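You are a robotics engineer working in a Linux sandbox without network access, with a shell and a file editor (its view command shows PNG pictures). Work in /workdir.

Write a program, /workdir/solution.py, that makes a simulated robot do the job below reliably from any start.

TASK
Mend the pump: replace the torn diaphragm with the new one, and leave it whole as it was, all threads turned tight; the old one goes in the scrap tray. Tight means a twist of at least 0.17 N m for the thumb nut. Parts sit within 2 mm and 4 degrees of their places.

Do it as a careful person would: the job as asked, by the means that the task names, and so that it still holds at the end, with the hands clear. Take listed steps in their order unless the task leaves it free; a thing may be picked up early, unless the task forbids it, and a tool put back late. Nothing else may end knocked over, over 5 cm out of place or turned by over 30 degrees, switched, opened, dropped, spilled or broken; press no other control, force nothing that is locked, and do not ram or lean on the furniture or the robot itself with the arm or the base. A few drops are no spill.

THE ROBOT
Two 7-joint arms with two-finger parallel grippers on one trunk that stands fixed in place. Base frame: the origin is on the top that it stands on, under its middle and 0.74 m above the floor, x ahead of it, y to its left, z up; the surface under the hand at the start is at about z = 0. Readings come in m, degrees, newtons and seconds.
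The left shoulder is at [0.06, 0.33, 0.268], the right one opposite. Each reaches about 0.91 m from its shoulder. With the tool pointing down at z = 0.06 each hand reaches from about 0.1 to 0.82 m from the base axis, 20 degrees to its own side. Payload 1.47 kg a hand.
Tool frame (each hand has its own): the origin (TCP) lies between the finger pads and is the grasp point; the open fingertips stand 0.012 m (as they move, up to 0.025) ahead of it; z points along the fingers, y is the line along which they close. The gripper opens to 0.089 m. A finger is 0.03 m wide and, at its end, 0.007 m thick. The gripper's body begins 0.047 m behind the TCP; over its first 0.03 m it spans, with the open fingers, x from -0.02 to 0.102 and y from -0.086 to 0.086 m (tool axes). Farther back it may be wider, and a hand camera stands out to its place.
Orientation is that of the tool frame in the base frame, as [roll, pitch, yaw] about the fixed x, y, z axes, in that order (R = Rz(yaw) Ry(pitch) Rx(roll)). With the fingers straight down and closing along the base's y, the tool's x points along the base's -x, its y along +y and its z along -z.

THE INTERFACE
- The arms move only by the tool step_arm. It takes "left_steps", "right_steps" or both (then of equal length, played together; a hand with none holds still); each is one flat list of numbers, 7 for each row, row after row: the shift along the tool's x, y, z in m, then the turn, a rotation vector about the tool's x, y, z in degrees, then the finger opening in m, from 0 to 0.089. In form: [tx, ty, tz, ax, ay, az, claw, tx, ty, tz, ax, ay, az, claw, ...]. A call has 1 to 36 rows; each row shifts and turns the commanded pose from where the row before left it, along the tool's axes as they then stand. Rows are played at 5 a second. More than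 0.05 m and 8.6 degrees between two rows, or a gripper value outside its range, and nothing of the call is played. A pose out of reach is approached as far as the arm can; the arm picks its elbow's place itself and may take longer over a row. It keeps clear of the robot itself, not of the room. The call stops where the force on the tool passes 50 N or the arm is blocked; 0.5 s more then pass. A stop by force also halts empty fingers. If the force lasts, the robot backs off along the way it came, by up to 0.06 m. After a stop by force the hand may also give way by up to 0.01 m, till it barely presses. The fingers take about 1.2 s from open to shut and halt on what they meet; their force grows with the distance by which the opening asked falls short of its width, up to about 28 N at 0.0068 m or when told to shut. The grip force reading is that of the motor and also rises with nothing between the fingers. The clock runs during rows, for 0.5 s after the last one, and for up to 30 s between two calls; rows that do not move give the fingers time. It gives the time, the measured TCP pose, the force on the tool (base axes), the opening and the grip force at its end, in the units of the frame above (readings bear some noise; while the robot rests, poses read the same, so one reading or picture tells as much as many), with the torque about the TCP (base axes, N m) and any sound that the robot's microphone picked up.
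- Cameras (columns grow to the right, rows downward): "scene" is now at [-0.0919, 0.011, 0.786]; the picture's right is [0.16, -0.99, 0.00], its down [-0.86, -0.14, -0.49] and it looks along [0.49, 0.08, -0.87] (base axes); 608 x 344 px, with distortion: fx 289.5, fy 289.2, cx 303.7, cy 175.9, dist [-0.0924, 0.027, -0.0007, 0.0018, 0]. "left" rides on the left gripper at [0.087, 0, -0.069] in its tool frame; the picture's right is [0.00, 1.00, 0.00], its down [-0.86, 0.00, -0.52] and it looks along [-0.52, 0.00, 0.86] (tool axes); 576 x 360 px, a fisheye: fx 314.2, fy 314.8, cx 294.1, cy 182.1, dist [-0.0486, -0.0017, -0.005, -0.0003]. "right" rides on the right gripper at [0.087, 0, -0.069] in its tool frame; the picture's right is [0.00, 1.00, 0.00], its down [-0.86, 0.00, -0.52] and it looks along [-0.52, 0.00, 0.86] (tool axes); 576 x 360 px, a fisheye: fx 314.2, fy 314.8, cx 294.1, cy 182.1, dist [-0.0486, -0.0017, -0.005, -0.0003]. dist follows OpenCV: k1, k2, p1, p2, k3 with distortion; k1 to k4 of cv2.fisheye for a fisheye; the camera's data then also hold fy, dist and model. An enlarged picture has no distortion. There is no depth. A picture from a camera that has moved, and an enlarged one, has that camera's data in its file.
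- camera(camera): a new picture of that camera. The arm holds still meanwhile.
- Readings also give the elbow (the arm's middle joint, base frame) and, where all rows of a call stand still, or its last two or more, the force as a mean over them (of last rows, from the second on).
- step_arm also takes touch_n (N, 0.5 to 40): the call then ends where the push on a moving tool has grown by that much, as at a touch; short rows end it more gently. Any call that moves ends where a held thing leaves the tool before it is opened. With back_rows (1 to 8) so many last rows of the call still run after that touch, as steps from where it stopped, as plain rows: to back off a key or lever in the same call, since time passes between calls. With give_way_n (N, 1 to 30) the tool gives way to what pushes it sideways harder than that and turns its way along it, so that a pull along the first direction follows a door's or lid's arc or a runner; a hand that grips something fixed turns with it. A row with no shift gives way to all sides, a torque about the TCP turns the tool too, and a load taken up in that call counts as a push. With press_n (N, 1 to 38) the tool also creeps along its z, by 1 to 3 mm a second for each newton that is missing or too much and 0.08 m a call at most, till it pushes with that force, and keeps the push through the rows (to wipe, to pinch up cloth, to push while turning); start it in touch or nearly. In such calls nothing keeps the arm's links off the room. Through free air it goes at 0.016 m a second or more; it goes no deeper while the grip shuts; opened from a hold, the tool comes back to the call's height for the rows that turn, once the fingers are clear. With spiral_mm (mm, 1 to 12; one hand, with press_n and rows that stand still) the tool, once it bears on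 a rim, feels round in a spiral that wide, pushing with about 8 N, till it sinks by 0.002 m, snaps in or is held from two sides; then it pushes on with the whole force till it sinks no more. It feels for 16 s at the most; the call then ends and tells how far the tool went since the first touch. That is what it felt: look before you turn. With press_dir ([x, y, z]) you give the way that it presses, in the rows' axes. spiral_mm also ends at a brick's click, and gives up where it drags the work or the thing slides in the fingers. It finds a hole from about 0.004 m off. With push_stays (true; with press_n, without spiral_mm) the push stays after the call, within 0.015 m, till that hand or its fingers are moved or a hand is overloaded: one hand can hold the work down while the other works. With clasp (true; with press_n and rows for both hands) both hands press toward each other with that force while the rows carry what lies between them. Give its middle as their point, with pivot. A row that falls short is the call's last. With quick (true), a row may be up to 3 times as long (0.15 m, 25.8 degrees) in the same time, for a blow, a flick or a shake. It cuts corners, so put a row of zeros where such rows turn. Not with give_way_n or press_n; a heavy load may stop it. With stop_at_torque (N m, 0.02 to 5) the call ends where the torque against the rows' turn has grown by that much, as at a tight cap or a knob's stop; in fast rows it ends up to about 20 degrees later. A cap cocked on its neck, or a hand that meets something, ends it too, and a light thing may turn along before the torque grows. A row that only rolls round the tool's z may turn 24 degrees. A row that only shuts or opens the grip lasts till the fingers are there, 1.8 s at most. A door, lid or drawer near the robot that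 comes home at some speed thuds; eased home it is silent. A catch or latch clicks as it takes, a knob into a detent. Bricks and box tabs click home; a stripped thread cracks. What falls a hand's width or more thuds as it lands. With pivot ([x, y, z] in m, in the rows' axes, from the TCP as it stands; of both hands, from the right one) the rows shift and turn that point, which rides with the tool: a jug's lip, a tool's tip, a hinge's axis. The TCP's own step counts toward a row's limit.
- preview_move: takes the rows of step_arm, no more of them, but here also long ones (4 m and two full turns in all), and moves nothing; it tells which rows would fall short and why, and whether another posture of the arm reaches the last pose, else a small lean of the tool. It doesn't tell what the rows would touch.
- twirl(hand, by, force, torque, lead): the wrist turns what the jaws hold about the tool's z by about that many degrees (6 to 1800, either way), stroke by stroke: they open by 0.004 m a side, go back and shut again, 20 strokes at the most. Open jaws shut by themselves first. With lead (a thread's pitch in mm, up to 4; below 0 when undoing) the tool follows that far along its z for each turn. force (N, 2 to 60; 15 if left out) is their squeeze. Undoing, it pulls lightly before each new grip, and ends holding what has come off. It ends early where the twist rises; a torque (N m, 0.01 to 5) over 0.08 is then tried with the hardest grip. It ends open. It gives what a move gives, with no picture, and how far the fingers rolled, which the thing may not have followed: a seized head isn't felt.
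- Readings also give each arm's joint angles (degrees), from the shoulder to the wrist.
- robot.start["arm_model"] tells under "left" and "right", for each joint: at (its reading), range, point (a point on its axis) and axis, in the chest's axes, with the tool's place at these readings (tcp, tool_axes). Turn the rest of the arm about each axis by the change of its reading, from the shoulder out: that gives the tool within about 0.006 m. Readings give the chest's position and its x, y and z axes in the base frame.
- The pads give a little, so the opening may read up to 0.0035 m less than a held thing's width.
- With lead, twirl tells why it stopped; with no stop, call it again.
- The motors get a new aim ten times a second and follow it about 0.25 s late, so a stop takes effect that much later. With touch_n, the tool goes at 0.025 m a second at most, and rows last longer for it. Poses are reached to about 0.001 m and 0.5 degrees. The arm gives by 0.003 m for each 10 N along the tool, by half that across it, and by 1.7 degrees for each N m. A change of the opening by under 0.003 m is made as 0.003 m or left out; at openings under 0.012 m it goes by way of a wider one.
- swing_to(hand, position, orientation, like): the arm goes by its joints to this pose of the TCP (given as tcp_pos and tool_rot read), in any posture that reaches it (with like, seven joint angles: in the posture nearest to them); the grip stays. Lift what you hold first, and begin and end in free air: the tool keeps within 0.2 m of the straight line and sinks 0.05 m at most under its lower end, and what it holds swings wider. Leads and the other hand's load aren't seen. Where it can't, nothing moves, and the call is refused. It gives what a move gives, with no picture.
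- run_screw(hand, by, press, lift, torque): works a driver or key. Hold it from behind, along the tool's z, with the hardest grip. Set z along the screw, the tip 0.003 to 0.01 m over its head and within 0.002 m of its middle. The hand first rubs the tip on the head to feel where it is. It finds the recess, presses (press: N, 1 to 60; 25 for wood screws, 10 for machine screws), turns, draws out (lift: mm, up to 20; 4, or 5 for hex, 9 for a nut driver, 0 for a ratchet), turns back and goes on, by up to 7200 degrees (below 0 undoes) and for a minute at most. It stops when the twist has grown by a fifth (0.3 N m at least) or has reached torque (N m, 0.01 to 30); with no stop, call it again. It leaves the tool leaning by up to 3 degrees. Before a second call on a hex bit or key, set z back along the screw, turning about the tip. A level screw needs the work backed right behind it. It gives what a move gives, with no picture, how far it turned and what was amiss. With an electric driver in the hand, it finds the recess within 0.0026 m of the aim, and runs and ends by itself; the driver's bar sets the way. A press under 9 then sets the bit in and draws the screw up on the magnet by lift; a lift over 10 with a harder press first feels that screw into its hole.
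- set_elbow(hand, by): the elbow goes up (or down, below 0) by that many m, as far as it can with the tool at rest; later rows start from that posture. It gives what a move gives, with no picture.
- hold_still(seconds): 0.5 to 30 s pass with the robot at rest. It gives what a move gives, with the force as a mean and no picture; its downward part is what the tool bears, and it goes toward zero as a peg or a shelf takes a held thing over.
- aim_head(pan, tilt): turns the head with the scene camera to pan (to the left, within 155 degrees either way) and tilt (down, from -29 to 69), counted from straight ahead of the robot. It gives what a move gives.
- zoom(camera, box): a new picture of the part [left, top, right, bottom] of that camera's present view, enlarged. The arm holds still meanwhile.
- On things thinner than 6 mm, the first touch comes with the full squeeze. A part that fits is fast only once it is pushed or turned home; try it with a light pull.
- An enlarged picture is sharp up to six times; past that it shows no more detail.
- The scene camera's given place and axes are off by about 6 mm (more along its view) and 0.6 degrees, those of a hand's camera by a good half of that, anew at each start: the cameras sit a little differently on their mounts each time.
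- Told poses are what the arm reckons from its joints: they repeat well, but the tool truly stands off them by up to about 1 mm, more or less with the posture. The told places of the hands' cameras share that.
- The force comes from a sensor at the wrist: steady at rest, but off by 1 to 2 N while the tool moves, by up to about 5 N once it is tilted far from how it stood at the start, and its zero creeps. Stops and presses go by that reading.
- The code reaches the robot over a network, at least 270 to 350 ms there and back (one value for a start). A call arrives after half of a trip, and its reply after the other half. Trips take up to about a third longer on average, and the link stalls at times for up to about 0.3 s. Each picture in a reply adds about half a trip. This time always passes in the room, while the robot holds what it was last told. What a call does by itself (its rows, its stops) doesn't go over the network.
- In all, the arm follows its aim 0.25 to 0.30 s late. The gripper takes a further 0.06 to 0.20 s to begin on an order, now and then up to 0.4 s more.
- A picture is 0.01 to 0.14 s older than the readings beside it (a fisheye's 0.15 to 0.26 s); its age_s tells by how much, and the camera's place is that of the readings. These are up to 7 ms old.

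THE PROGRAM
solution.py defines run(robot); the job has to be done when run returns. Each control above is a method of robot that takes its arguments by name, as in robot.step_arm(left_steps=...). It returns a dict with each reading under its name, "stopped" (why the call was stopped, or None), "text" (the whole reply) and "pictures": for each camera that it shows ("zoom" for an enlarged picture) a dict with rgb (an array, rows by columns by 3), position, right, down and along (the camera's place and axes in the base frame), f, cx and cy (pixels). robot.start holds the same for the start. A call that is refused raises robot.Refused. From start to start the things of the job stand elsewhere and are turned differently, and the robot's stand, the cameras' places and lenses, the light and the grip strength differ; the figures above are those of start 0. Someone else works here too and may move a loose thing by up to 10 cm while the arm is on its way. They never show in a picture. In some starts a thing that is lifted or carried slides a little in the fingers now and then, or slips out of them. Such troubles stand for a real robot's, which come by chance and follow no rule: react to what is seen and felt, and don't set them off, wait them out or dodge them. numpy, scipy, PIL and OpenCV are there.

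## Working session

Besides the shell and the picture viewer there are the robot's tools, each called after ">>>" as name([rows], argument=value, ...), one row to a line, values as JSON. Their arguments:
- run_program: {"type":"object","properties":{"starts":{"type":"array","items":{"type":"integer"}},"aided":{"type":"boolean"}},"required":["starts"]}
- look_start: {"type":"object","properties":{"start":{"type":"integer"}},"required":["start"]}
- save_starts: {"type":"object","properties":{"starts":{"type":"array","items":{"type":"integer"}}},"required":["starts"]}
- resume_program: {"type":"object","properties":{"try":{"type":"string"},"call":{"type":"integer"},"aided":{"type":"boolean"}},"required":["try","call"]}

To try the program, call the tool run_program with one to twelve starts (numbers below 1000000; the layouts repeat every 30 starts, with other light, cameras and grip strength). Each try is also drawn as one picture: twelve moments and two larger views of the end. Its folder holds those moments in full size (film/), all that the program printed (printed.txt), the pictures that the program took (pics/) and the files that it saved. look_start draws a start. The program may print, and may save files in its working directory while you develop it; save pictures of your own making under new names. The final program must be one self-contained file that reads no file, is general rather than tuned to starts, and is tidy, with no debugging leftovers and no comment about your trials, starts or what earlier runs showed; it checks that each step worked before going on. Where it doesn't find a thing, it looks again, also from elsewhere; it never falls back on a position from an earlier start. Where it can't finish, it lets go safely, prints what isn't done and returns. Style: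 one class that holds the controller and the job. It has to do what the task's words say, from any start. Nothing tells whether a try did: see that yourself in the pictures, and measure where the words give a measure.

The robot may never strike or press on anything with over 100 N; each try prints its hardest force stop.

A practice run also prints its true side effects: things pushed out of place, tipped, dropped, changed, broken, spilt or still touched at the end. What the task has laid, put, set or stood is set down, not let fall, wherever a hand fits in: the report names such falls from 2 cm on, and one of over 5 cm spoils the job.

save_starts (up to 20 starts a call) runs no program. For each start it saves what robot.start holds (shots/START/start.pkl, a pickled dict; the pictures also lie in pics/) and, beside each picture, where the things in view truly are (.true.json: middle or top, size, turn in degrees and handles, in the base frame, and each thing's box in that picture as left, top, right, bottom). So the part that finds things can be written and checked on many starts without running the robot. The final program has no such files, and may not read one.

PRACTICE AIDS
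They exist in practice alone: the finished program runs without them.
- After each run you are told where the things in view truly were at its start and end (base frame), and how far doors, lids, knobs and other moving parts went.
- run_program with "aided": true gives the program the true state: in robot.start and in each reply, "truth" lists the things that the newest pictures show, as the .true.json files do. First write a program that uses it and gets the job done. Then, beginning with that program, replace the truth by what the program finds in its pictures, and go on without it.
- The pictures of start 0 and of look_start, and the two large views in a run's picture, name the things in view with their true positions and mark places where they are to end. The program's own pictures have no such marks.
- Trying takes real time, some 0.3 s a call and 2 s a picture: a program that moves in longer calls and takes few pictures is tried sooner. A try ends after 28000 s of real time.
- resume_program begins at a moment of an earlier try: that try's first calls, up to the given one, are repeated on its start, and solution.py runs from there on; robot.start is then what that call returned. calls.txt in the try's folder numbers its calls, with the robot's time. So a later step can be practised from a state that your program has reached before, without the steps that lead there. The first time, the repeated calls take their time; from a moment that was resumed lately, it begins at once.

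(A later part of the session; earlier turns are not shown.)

```bash
cd /workdir && ls && wc -l main.py && sed -n 1,420p main.py
```

```text
build.sh
c1.py
cal0.pkl
cal25_left.pkl
cal25_right.pkl
dev
edit1.py
geo.py
main.py
main_v1.py
main_v2.py
main_v3.py
mont.py
o1.py
o2.py
o3.py
o4.py
o5.py
o6.py
off.py
pics
pr.sh
runs
shots
solution.py
start0
summ.py
surv_left.pkl
surv_right.pkl
t1.py
t2.py
t3.py
t4.py
t5.py
1335 main.py
"""Mend the pump: take it apart, swap the diaphragm, build it up again and tighten the nuts.

Things are described as a few solids each. The same description is used to find a thing in a
picture (by colour first, then by its edges) and to keep the gripper clear of it.
Poses are 4 x 4 matrices in the base frame, in metres; angles are in degrees.
"""
from itertools import islice, product
from types import SimpleNamespace as Record

import cv2
import numpy as np
from numpy.linalg import inv, norm
from scipy.spatial.transform import Rotation

MM = 0.001
SIDE = {"left": 1, "right": -1}
SHOULDER = np.array([0.06, 0.33])
REST = np.array([0.33, 0.42, 0.35])     # the left hand's place out of the way
TRAVEL_Z = 0.15                         # the TCP clears the pump here, with any part in hand
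HOVER_TIPS = 0.04                       # the fingertips clear every loose part here
STUD_TOP = 0.098
THREAD_PITCH = 1 * MM
THREAD_LENGTH = 6 * MM                  # how far a nut rises before it is free
STROKE = 300                            # wrist roll between two grips of a nut
STROKES = 12                            # more than the thread's length takes
TWIST_AIM = 0.32                        # N m; a nut is tight from 0.17 on, but single readings chatter
TWIST_LEAST = 0.24                      # enough where the fingers slip on the knurl before that
CELL = 3 * MM                           # the bench is mapped in cells of this size
LEVEL = 2 * MM                          # and the room over it in layers of this height
BENCH = np.stack(np.meshgrid(np.arange(-0.1, 0.7, CELL), np.arange(-0.6, 0.6, CELL)), axis=-1)
TRIES = 5


def frame(shift=(0, 0, 0), turn=(0, 0, 0)):
    pose = np.eye(4)
    pose[:3, :3] = Rotation.from_rotvec(turn, degrees=True).as_matrix()
    pose[:3, 3] = shift
    return pose


def upright(position, yaw=0):
    return frame(position, (0, 0, yaw))


def pointing_down(position, heading):
    """The tool pose with the fingers straight down and the camera's side toward the heading."""
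    return upright(position, heading) @ frame(turn=(180, 0, 0))


def raised(pose, height):
    return frame((0, 0, height)) @ pose


def apply(pose, points):
    return points @ np.swapaxes(pose[..., :3, :3], -1, -2) + pose[..., None, :3, 3]


def yaw_of(pose):
    return np.degrees(np.arctan2(pose[1, 0], pose[0, 0]))


def turn_of(pose):
    return Rotation.from_matrix(pose[:3, :3]).as_rotvec(degrees=True)


def turn_between(before, after):
    """The shortest turn that takes one direction to another."""
    axis = np.cross(before, after) + (0, 1e-12, 0)
    return axis / norm(axis) * np.degrees(np.arctan2(norm(axis), np.dot(before, after)))


def tilt_of(pose):
    return norm(turn_between((0, 0, 1), pose[:3, 2]))


def lean_of(tool):
    return turn_between((0, 0, -1), tool[:3, 2])


def heading_of(tool):
    return yaw_of(frame(turn=-lean_of(tool)) @ tool)


def wrap(angle, period=360):
    return (angle + period / 2) % period - period / 2


def ramp(value, low, high):
    return np.clip((value - low) / (high - low), 0, 1)


def span(half, step):
    return np.arange(-(half // step), half // step + 1) * step


def block(x, y, z, colour=None, corner=0, wall=np.inf, edges=True):
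    """An upright solid from its extents in mm, with rounded corners and hollow if asked."""
    low, high = np.sort(np.array([x, y, z], float) * MM, axis=1).T
    return Record(middle=(low + high) / 2, half=(high - low) / 2, corner=corner * MM,
                  wall=wall * MM, colour=colour, edges=edges)


def disc(radius, z, colour=None, y=0, **more):
    return block((-radius, radius), (y - radius, y + radius), z, colour, radius, **more)


def corners_of(solid):
    return solid.middle + solid.half * list(product((-1, 1), repeat=3))


def probes_of(solid):
    """Points all through a solid's box, about a centimetre apart."""
    steps = [np.linspace(-half, half, int(half / 0.006) + 2) for half in solid.half]
    return solid.middle + list(product(*steps))


def rim(solid):
    """Points along a solid's outline in plan, and the outline's direction at each."""
    straight, radius = solid.half[:2] - solid.corner, solid.corner
    points, tangents = [], []
    for quarter, signs in enumerate([(1, 1), (-1, 1), (-1, -1), (1, -1)]):
        count = int(np.ceil(radius / MM))
        angles = (quarter + (np.arange(count) + 0.5) / max(count, 1)) * np.pi / 2
        for normal in np.c_[np.cos(angles), np.sin(angles)]:
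            points.append(straight * signs + radius * normal)
            tangents.append((-normal[1], normal[0]))
        along = np.array([(-1, 0), (0, -1), (1, 0), (0, 1)][quarter])
        start = straight * signs + radius * np.array([along[1], -along[0]])
        for distance in np.arange(MM, 2 * straight[quarter % 2], 2 * MM):
            points.append(start + distance * along)
            tangents.append(along)
    return np.array(points) + solid.middle[:2], np.array(tangents, float)


def solid_at(solids, points, margin=0.0):
    """The index of the last solid that holds each point, or -1."""
    index = np.full(points.shape[:-1], -1)
    for number, solid in enumerate(solids):
        beyond = np.abs(points - solid.middle) - solid.half
        plan = beyond[..., :2] + solid.corner
        gap = norm(np.maximum(plan, 0), axis=-1) + np.minimum(plan.max(-1), 0) - solid.corner
        index[(gap < margin) & (gap > -solid.wall - margin) & (beyond[..., 2] < min(margin, 0))] = number
    return index


def shadowed(solids, points, eye):
    """Which points have one of the solids between them and the eye."""
    hidden = np.zeros(len(points), bool)
    rays = eye - points + 1e-9
    for solid in solids:
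        walls = np.array([(solid.middle + side * solid.half - points) / rays for side in (-1, 1)])
        enter, leave = np.maximum(walls.min(0).max(1), 0), walls.max(0).min(1)
        hit = (leave > enter) & ~hidden
        shares = np.linspace(enter[hit], leave[hit], 14, axis=1)[:, 1:-1, None]
        hidden[hit] = (solid_at([solid], points[hit, None] + shares * rays[hit, None], -0.05 * MM) == 0).any(1)
    return hidden


def top_of(thing, pose, plan, margin=0.0):
    """The height of a thing's upper surface over points in plan, and the solid that forms it."""
    heights = apply(pose, thing.corners)[:, 2]
    levels = np.arange(heights.max() - MM / 2, heights.min(), -MM)
    columns = np.dstack([np.repeat(plan[:, None], len(levels), 1), np.tile(levels, (len(plan), 1))])
    index = solid_at(thing.solids, apply(inv(pose), columns), margin)
    first = (index >= 0).argmax(1)
    index = index[np.arange(len(plan)), first]
    return np.where(index >= 0, levels[first] + MM / 2, 0), index


def handle(side, middle, width, depth, pitches=(0, 0)):
    """A place to grip a thing, in mm: the fingertips go from that side to a depth past the middle.

    The tool may be pitched about the line between its pads within the given range.
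    """
    turn = frame(turn={"above": (180, 0, 0), "beside": (90, 0, 0), "below": (0, 0, 0)}[side])
    return Record(side=side, pose=upright(np.array(middle) * MM, -90) @ turn, width=width * MM,
                  opening=(width + (20 if width > 50 else 16)) * MM, depth=depth * MM,
                  pitches=np.arange(pitches[0], pitches[1] + 1, 10))


def describe(name, solids, period, threaded=False, **more):
    """A thing with its edges; period is the turn after which it looks the same (0: round)."""
    edges, tangents = [], []
    for solid in (s for s in solids if s.edges):
        low, high = solid.middle[2] - solid.half[2], solid.middle[2] + solid.half[2]
        points, along = rim(solid)
        for z in (low, high):
            edges += [(*point, z) for point in points]
            tangents += [(*direction, 0) for direction in along]
        if not solid.corner:
            for signs, z in product(product((-1, 1), (-1, 1)), np.arange(low + MM, high, 2 * MM)):
                edges.append((*(solid.middle[:2] + solid.half[:2] * signs), z))
                tangents.append((0, 0, 1))
    edges = np.array(edges)
    return Record(name=name, solids=solids, period=period, edges=edges, tangents=np.array(tangents),
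                  corners=np.concatenate([corners_of(solid) for solid in solids]),
                  radius=norm(edges[:, :2], axis=1).max(), height=edges[:, 2].max(),
                  middle=np.array([(0, 0, edges[:, 2].max() / 2)]), colour=solids[0].colour,
                  threaded=threaded, pose=None, lost=False, **more)


class PumpMender:
    """The controller of both arms and the job that it does."""

    def __init__(self, robot):
        self.robot = robot
        self.state = robot.start
        self.hand = "left"
        self.opening = {hand: min(robot.start[hand + "_finger_gap"], 0.089) for hand in SIDE}
        self.mount = {hand: inv(self.tool(hand)) @ self.told_pose(robot.start["pictures"][hand])
                      for hand in SIDE}
        self.scene_shift = np.eye(4)
        self.bench_colour = {}
        self.pump_for = {}
        self.clutter = np.zeros(BENCH.shape[:2])
        self.held = None
        self.in_hand = None
        self.held_gap = 0.0
        self.clearness = 1.0
        self.describe_things()

    # ------------------------------------------------------------------ the things of the job

    def describe_things(self):
        """Sizes in mm. The pump's x runs from its stack to its motor, its y along the studs."""
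        wide, long, studs, valves = (-27, 27), (-37, 37), (-29, 29), (-11, 11)
        base = [block((-40, 125), (-55, 55), (0, 4), "slate"), block((27, 95), (-17, 17), (4, 45), edges=False)]
        base += [disc(3, (50, STUD_TOP / MM), y=y) for y in studs]

        def plate(z):
            return ([block(wide, long, (z, z + 20), "pale")] + [disc(3.5, (z, z + 20), y=y) for y in studs]
                    + [disc(7, (z + 14, z + 20), y=y) for y in valves])

        def head(z):
            barbs = [block((-19 * s, -13 * s), (37 * s, 50 * s), (z + 6, z + 12), "brass", edges=False)
                     for s in (-1, 1)]
            return ([block(wide, long, (z, z + 18), "dark")] + [disc(3.5, (z, z + 18), y=y) for y in studs]
                    + [disc(7.5, (z, z + 10), y=y) for y in valves] + barbs)

        def nut(z, y=0):
            return [disc(7, (z, z + 5), "brass", y), disc(12.5, (z + 5, z + 15), "brass", y),
                    disc(3.25, (z, z + 15), y=y)]

        def part(name, solids, period, y, z, handles, threaded=False):
            top = handles[0]
            grip_z = top.pose[2, 3] - top.depth + self.fingertip(top.width)
            return describe(name, solids, period, threaded, seat=frame((0, y * MM, z * MM)),
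                            handles=handles, opening=top.opening, grip_z=grip_z)

        def slab(name, solids, z, height):
            return part(name, solids, 180, 0, z, [
                handle("above", (0, 0, height / 2), 54, height / 2 - 3, (-20, 60)),
                handle("below", (0, 22, height / 2), 54, 1, (-20, 20)),
                handle("beside", (-20, 0, height / 2), height, 3)])

        def diaphragm(name, colour):
            return part(name, [disc(21, (0, 4), colour), disc(8, (4, 14))], 0, 0, 46, [
                handle("above", (0, 0, 10), 16, 4), handle("below", (0, 0, 2), 42, 1, (-20, 20))])

        self.whole_pump = describe("pump", base + [block(wide, long, (4, 50), "pale")]
                                   + plate(50) + head(70) + nut(88, -29) + nut(88, 29), 360)
        self.pump = describe("pump body", base + [block(wide, long, (4, 46)), block(wide, long, (46, 50), wall=5)], 360)
        self.tray = describe("scrap tray", [block((-50, 50), (-38, 38), (0, 4), "brass", 7, edges=False),
                                            block((-53, 53), (-40.5, 40.5), (0, 20), "brass", 8, 3, edges=False),
                                            block((-55, 55), (-42.5, 42.5), (20, 20.5), "brass", 10, 4)], 180,
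                             handles=[], seat=None)
        self.old = diaphragm("torn diaphragm", "pale")
        self.new = diaphragm("new diaphragm", "red")
        self.plate = slab("valve plate", plate(0) + [disc(7, (20, 30), y=y, edges=False) for y in valves], 50, 20)
        self.head = slab("pump head", head(0), 70, 18)
        self.nuts = [part(name + " thumb nut", nut(0), 0, y, 88, [
            handle("above", (0, 0, 10), 24, 6.5, (-20, 200)), handle("below", (0, 0, 2.5), 14, 1)], True)
            for name, y in zip(("first", "second"), studs)]
        self.valves = [part(name + " valve", [disc(7, (0, 16), "blue"), disc(4.5, (15, 16))], 0, y, 64, [
            handle("above", (0, 0, 12), 14, 4, (-20, 100)), handle("below", (0, 0, 4), 14, 1)])
            for name, y in zip(("first", "second"), valves)]
        self.things = [self.pump, self.tray, self.old, self.new, self.plate, self.head, *self.nuts, *self.valves]

    def seat_of(self, thing):
        return self.pump.pose @ thing.seat

    def on_seat(self, thing):
        """Whether the thing was last known to be at its place in the pump, or above it."""
        offset = inv(self.seat_of(thing)) @ thing.pose
        square = not thing.period or abs(wrap(yaw_of(offset), 180)) < 8
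        return square and tilt_of(offset) < 8 and norm(offset[:2, 3]) < 3 * MM and offset[2, 3] > -3 * MM

    @staticmethod
    def fingertip(gap):
        """How far the fingertips stand ahead of the TCP at an opening."""
        return np.interp(gap, (0.024, 0.04, 0.054, 0.07, 0.089), (0.0254, 0.0244, 0.0224, 0.0189, 0.0124))

    def fingers(self, gap):
        """The fingers and their links at an opening, as solids in the tool frame."""
        tip, inner = self.fingertip(gap) / MM, gap / MM / 2
        parts = [(13, 0, 8, 0), (16, 0, 15, 15), (18, 4, 30, 35), (20, 15, 50, 52)]
        return [block((-half, half), (side * (inner + near), side * (inner + far)), (tip - back - 25, tip - back))
                for (half, near, far, back), side in product(parts, (-1, 1))]

    def hand_probes(self, *gaps):
        """Points of the whole hand and wrist, with the fingers at these openings."""
        body = [block((-20, 102), (-86, 86), (-77, -47)), block((-45, 45), (-45, 45), (-200, -130))]
        return np.concatenate([probes_of(solid) for solid in sum(map(self.fingers, gaps), body)])

    # ------------------------------------------------------------------ moving

    def call(self, control, **arguments):
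        self.state = getattr(self.robot, control)(**arguments)
        return self.state["stopped"]

    def read(self, name):
        return np.array(self.state[f"{self.hand}_{name}"])

    def tool(self, hand=None):
        hand = hand or self.hand
        turn = Rotation.from_euler("xyz", self.state[hand + "_tool_rot"], degrees=True)
        return frame(self.state[hand + "_tcp_pos"], turn.as_rotvec(degrees=True))

    def wind(self):
        """How far the wrist is from the middle of its range; it grows with the heading."""
        return SIDE[self.hand] * self.read("joint angles")[6]

    def flat(self, steps):
        """Rows in whole tenths of a millimetre and of a degree; each makes up for the one before."""
        rows, owed = [], np.eye(4)
        for step in steps:
            wanted = owed @ step
            shift, turn = wanted[:3, 3].round(4), turn_of(wanted).round(1)
            owed = inv(frame(shift, turn)) @ wanted
            rows += [*shift, *turn, self.opening[self.hand]]
        return {self.hand + "_steps": [float(value) for value in rows]}

    def play(self, steps, **options):
        """Plays steps given in the tool frame. Returns why they were stopped, or None."""
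        for first in range(0, len(steps), 36):
            stopped = self.call("step_arm", **self.flat(steps[first:first + 36]), **options)
            if stopped:
                return stopped
        return None

    def steps_to(self, goal, pace, turn_pace=8.0):
        """A straight way to a pose that turns the way round in which the wrist has room."""
        start = self.tool()
        turn = wrap(heading_of(goal) - heading_of(start) + self.wind()) - self.wind()
        shift, tilt = goal[:3, 3] - start[:3, 3], lean_of(goal) - lean_of(start)
        count = int(max(norm(shift) / pace, (abs(turn) + norm(tilt)) / turn_pace)) + 1
        poses = [frame(start[:3, 3] + share * shift, lean_of(start) + share * tilt)
                 @ pointing_down((0, 0, 0), heading_of(start) + share * turn)
                 for share in np.linspace(0, 1, count + 1)]
        return [inv(before) @ after for before, after in zip(poses, poses[1:])]

    def move(self, goal, pace=0.03, **options):
        return self.play(self.steps_to(goal, pace), **options)

    def lift(self, height, pace=0.02, **options):
        return self.move(raised(self.tool(), height), pace, **options)

    def roll(self, angle, advance=0.0, pace=23.5, **options):
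        count = int(abs(angle) / pace) + 1
        return self.play([frame((0, 0, advance / count), (0, 0, angle / count))] * count, **options)

    def jaws(self, opening):
        self.opening[self.hand] = opening
        self.play([frame()])

    def reaches(self, goal):
        """Whether the arm can get over a pose, down to it and up again."""
        drop = max(TRAVEL_Z - goal[2, 3], 0)
        steps = self.steps_to(raised(goal, drop), 0.05, 20)
        steps += [frame(goal[2, :3] * way * drop / 3) for way in (-1, -1, -1, 1, 1, 1)]
        return "short" not in self.robot.preview_move(**self.flat(steps))["text"]

    def travel(self, goal):
        """Goes up, over and down to a pose. Returns whether it got there."""
        start = self.tool()
        level = max(TRAVEL_Z, start[2, 3], goal[2, 3])
        if self.held:
            level = max(level, *(STUD_TOP + 0.02 + pose[2, 3] - apply(pose @ self.in_hand, self.held.edges)[:, 2].min()
                                 for pose in (start, goal)))
        legs = [raised(start, level - start[2, 3]), raised(goal, level - goal[2, 3]), goal]
        for leg, pace in zip(legs, (0.02, 0.03 if self.held else 0.04, 0.03)):
            way = inv(self.tool()) @ leg
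            if norm(way[:3, 3]) < 3 * MM and norm(turn_of(way)) < 1.5:
                continue
            if self.move(leg, pace) or norm(self.tool()[:3, 3] - leg[:3, 3]) > 5 * MM:
                return False
        return True

    def rest(self):
        place = REST * (1, SIDE[self.hand], 1)
        if norm(self.tool()[:3, 3] - place) > 0.02:
            self.travel(pointing_down(place, -110 * SIDE[self.hand]))

    def use(self, hand):
        if hand != self.hand:
            self.rest()
            self.hand = hand
        self.pump.pose = self.pump_for.get(hand, self.pump.pose)

    def ease(self, hand, places):
        """How far places in plan lie inside the part of the bench on which a hand works well."""
        places = np.asarray(places)[..., :2] * (1, SIDE[hand])
        distance = norm(places - SHOULDER, axis=-1)
        return np.min([distance - 0.21, 0.72 - distance, places @ (1, 0.6) - 0.08], axis=0)

    def use_hand_for(self, *places):
        """Keeps the present hand if it reaches the places well, else takes the better one."""
        ease = {hand: self.ease(hand, places).min() for hand in SIDE}
        if ease[self.hand] < 0.03:
            self.use(max(ease, key=ease.get))

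    # ------------------------------------------------------------------ pictures

    @staticmethod
    def told_pose(picture):
        pose = np.eye(4)
        pose[:3] = np.stack([picture[key] for key in ("right", "down", "along", "position")], axis=1)
        return pose

    def look(self, middle, radius, camera=None):
```

```bash
cd /workdir && cat dev/trace.py && cat build.sh pr.sh && cat off.py && cat o1.py && cat o3.py
```

```text
def _trace():
    import pickle, sys, time
    np.set_printoptions(precision=4, suppress=True, linewidth=250)
    C = PumpMender
    import builtins
    OUT = open('trace.txt', 'w', buffering=1)
    def print(*a): builtins.print(*a, file=OUT)
    def both(*a): builtins.print(*a); print('###', *a)
    globals()['print'] = both
    LOG = []
    N = [0]
    def short(T): return '(%.1f %.1f %.1f y%.1f t%.1f)' % (*(T[:3, 3] * 1e3), yaw_of(T), np.degrees(np.arccos(min(1, abs(T[2, 2])))))
    def chain():
        f = sys._getframe(2); names = []
        while f and len(names) < 9:
            if f.f_code.co_name not in ('play', 'call', 'f', 'g', 'run', '<module>', '_real_run', 'look_at', 'move'): names.append(f.f_code.co_name)
            if f.f_code.co_name == 'run': break
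            f = f.f_back
        return '<'.join(names[:3])
    class Spy:
        def __init__(s, robot): s._r = robot; s.start = robot.start; s.Refused = robot.Refused; s.truth = None; s.pic = None
        def __getattr__(s, name):
            def f(**k):
                N[0] += 1
                r = getattr(s._r, name)(**k)
                if name == 'zoom': s.truth = r.get('truth'); s.pic = r['pictures']['zoom']['rgb']
                if name == 'preview_move' and 'short' in r['text']: print('   preview:', r['text'][:200].replace('\n', ' '))
                return r
            return f
    init = C.__init__
    def __init__(self, robot): init(self, Spy(robot))
    C.__init__ = __init__
    call = C.call
    def f(self, control, **k):
        st = call(self, control, **k); r = self.state; h = self.hand
        if control != 'hold_still':
            more = [l for l in r['text'].split('\n') if not l.startswith(('left_', 'right_', 'chest', 'head', 'clock', 'stopped'))]
            print('%3d %6.1f %s %s %s F%s Tz%.2f g%.1f/%.0f w%.0f %s %s %s' % (N[0], r['clock'], h[0], chain(), short(self.tool()), r[h + '_wrist_force'], r[h + '_wrist_torque'][2], r[h + '_finger_gap'] * 1e3, r[h + '_grasp_force'], self.wind(), {a: b for a, b in k.items() if 'steps' not in a} or '', ('STOP ' + st[:150]) if st else '', ' | '.join(l for l in more if 'joints allow' not in l)[:300]))
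        return st
    C.call = f
    look = C.look
    def g(self, *a, **k):
        v = look(self, *a, **k); v.n = N[0]
        tr = [t for t in self.robot.truth or [] if 'centre' in t and any(w in t['name'] for w in ('thumb', 'diaph', 'valve', 'pump head', 'scrap'))]
        LOG.append(dict(n=N[0], who=chain(), args=a, png=cv2.imencode('.png', self.robot.pic)[1], truth=tr, colour=dict(self.bench_colour), hand=self.hand,
                        view={x: getattr(v, x) for x in ('camera', 'pose', 'tool', 'gap', 'f', 'centre')},
                        poses={t.name: t.pose for t in self.things + [self.whole_pump]}, held=self.held and self.held.name, in_hand=self.in_hand))
        print('%3d look %s' % (N[0], chain()), ' '.join('%s(%d %d %d y%d t%d)' % (t['name'][:9].replace(' ', '_'), *np.rint(np.array(t['centre']) * 1e3), t['yaw'], t['tilt']) for t in tr if norm(np.array(t['centre'][:2]) - a[0][:2]) < a[1] + 0.01 and t['name'] != 'valve'))
        return v
    C.look = g
    def wrap_(name, show):
        real = getattr(C, name)
        def f(self, *a, **k):
            t0 = time.process_time(); r = real(self, *a, **k); print('      %s %s [%.1fs]' % (name, show(self, r, *a), time.process_time() - t0)); return r
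        setattr(C, name, f)
    wrap_('settle', lambda s, r, v, t, p, *_: '%s %s -> %s a=%.2f' % (t.name, short(p), short(r[0]), r[1]))
    wrap_('candidates', lambda s, r, v, t, *_: t.name + ' ' + ' '.join('%s l=%.2f a=%.2f' % (short(p), l, a) for p, l, a in r))
    wrap_('hold', lambda s, r, *_: 'in_hand ' + short(s.in_hand) + ' c=%.2f' % s.clearness)
    wrap_('check_hold', lambda s, r, *_: '%s in_hand %s a=%.2f' % (r, short(s.in_hand), s.clearness))
    wrap_('survey', lambda s, r: 'pump ' + short(s.whole_pump.pose) + ' mount %s' % (s.mount[s.hand][:3, 3] * 1e3))
    wrap_('free_place', lambda s, r, *_: short(r))
    wrap_('lower_onto', lambda s, r, *_: '%.1f mm' % (r * 1e3))
    real_run = C.run
    def f(self):
        try: real_run(self)
        except Exception:
            import traceback; print(traceback.format_exc()); raise
        finally: pickle.dump(dict(looks=LOG, clutter=self.clutter), open('log.pkl', 'wb'))
    C.run = f


_trace()
#!/bin/sh
cat main.py dev/trace.py > solution.py
#!/bin/sh
# pr.sh run [from] [to]
sed -e 's/ *| *\(left\|right\) joints allow.*//' -e 's/ *\(left\|right\) joints allow.*//' -e 's/STOP stopped in row \([0-9]*\) ([a-z]* hand): \(.\{0,45\}\).*/STOP \1 \2/' -e 's/move<//' -e "s/{'touch_n': \([0-9]*\)}/T\1/" runs/$1/trace.txt | awk -v a=${2:-0} -v b=${3:-99999} '{ if ($1 ~ /^[0-9]+$/) n=$1+0; if (n>=a && n<=b) print }' | cut -c1-${W:-190}
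"""offline helpers"""
import pickle,json,glob,time,numpy as np,cv2
from main import *
np.set_printoptions(precision=4,suppress=True,linewidth=220)
class Fake:
    class Refused(Exception): pass
    def __init__(s,n): s.start=pickle.load(open(f'shots/{n%30}/start.pkl','rb'))
def mender(n=0): return PumpMender(Fake(n))
def mkview(m,pic,cam,pose=None,tool=None,gap=0.088):
    v=Record(camera=cam,pose=pose if pose is not None else m.told_pose(pic),tool=tool if tool is not None else np.eye(4),gap=gap,rgb=pic['rgb'].astype(np.float32),f=pic['f'],centre=np.array([pic['cx'],pic['cy']]))
    m.prepare(v); return v
def overlay(m,v,things,sc=1,mask=True):
    im=v.rgb[...,::-1].astype(np.uint8).copy()
    if sc!=1: im=cv2.resize(im,None,fx=sc,fy=sc,interpolation=cv2.INTER_CUBIC)
    if mask:
        c,_=cv2.findContours(cv2.resize(v.hidden,im.shape[1::-1]).astype(np.uint8),cv2.RETR_LIST,cv2.CHAIN_APPROX_SIMPLE); cv2.drawContours(im,c,-1,(255,0,255),1)
    for k,(t,pose) in enumerate(things):
        seen=inv(v.pose)@pose; e,n=m.visible_edges(v,t,seen)
        if len(e)==0: continue
        for x,y in ((m.project(v,apply(seen,e))+.5)*sc-.5).round().astype(int): cv2.rectangle(im,(x,y),(x+(sc>1),y+(sc>1)),[(0,255,0),(255,255,0),(0,0,255)][k%3],-1)
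    return im
def sheet(ims,cols,path,sc=1):
    H=max(i.shape[0] for i in ims);W=max(i.shape[1] for i in ims); out=np.zeros((H*((len(ims)-1)//cols+1),W*cols,3),np.uint8)
    for k,i in enumerate(ims): out[k//cols*H:k//cols*H+i.shape[0],k%cols*W:k%cols*W+i.shape[1]]=i
    if sc!=1: out=cv2.resize(out,None,fx=sc,fy=sc,interpolation=cv2.INTER_AREA)
    cv2.imwrite(path,out)
def load(run,n0=None):
    D=pickle.load(open(f'runs/{run}/log.pkl','rb')); return D['looks'] if n0 is None else [e for e in D['looks'] if e['n']==n0][0]
def restore(m,e):
    m.bench_colour=dict(e['colour']); m.hand=e['hand']
    for t in m.things+[m.whole_pump]: t.pose=e['poses'].get(t.name)
    m.held=next((t for t in m.things if t.name==e['held']),None); m.in_hand=e['in_hand']
    v=Record(rgb=cv2.imdecode(e['png'],1).astype(np.float32),**e['view']); m.prepare(v); return v
def label(im,t): cv2.putText(im,t,(4,16),0,0.55,(0,255,255),2); return im
from off import *
ims=[]
for s in range(30):
    m=mender(s); p=dict(m.robot.start['pictures']['scene'])
    K=np.array([[p['f'],0,p['cx']],[0,p['fy'],p['cy']],[0,0,1]]); K2=np.array([[500,0,300],[0,500,130],[0,0,1.]])
    a,b=cv2.initUndistortRectifyMap(K,np.array(p['dist']),None,K2,(608,346),cv2.CV_32FC1)
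    p.update(rgb=cv2.remap(p['rgb'],a,b,cv2.INTER_CUBIC),f=500,cx=300,cy=130)
    v=mkview(m,p,'scene')
    T={t['name']:t for t in json.load(open(f'shots/{s}/pics/000_scene.true.json'))['things'] if 'centre' in t}
    out=[];L=[]
    for th,n in((m.whole_pump,'pump head'),(m.tray,'scrap tray'),(m.new,'new diaphragm')):
        t0=time.time(); c=m.candidates(v,th,np.array([.25,0,0]),0.3)
        out.append('%s %.1fs '%(n[:4],time.time()-t0)+' '.join('[%.0f y%.0f %.2f %.2f]'%(norm(p[:2,3]-T[n]['centre'][:2])*1e3,yaw_of(p),l,a) for p,l,a in c))
        if c: L.append((th,c[0][0]))
    print(s,out[1])
    if s<6: ims.append(overlay(m,v,L))
sheet(ims,3,'pics/a.png')
from off import *
import sys
m=mender(); ims=[]
for a in sys.argv[1:]:
    run,ns=a.split(':')
    for n in ns.split(','):
        e=load(run,int(n)); v=restore(m,e)
        L=[(m.held,v.tool@m.in_hand)] if m.held else []
        L+=[(t,t.pose) for t in m.things if t.pose is not None and t is not m.held and norm(t.pose[:2,3]-e['args'][0][:2])<0.02 and abs(t.pose[2,3]+t.height/2-e['args'][0][2])<0.012]
        ims.append(label(overlay(m,v,L),f'{run[4:]} {n} {e["who"][:22]}'))
sheet(ims,min(4,len(ims)),'pics/a.png',0.8 if len(ims)>3 else 1)
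```

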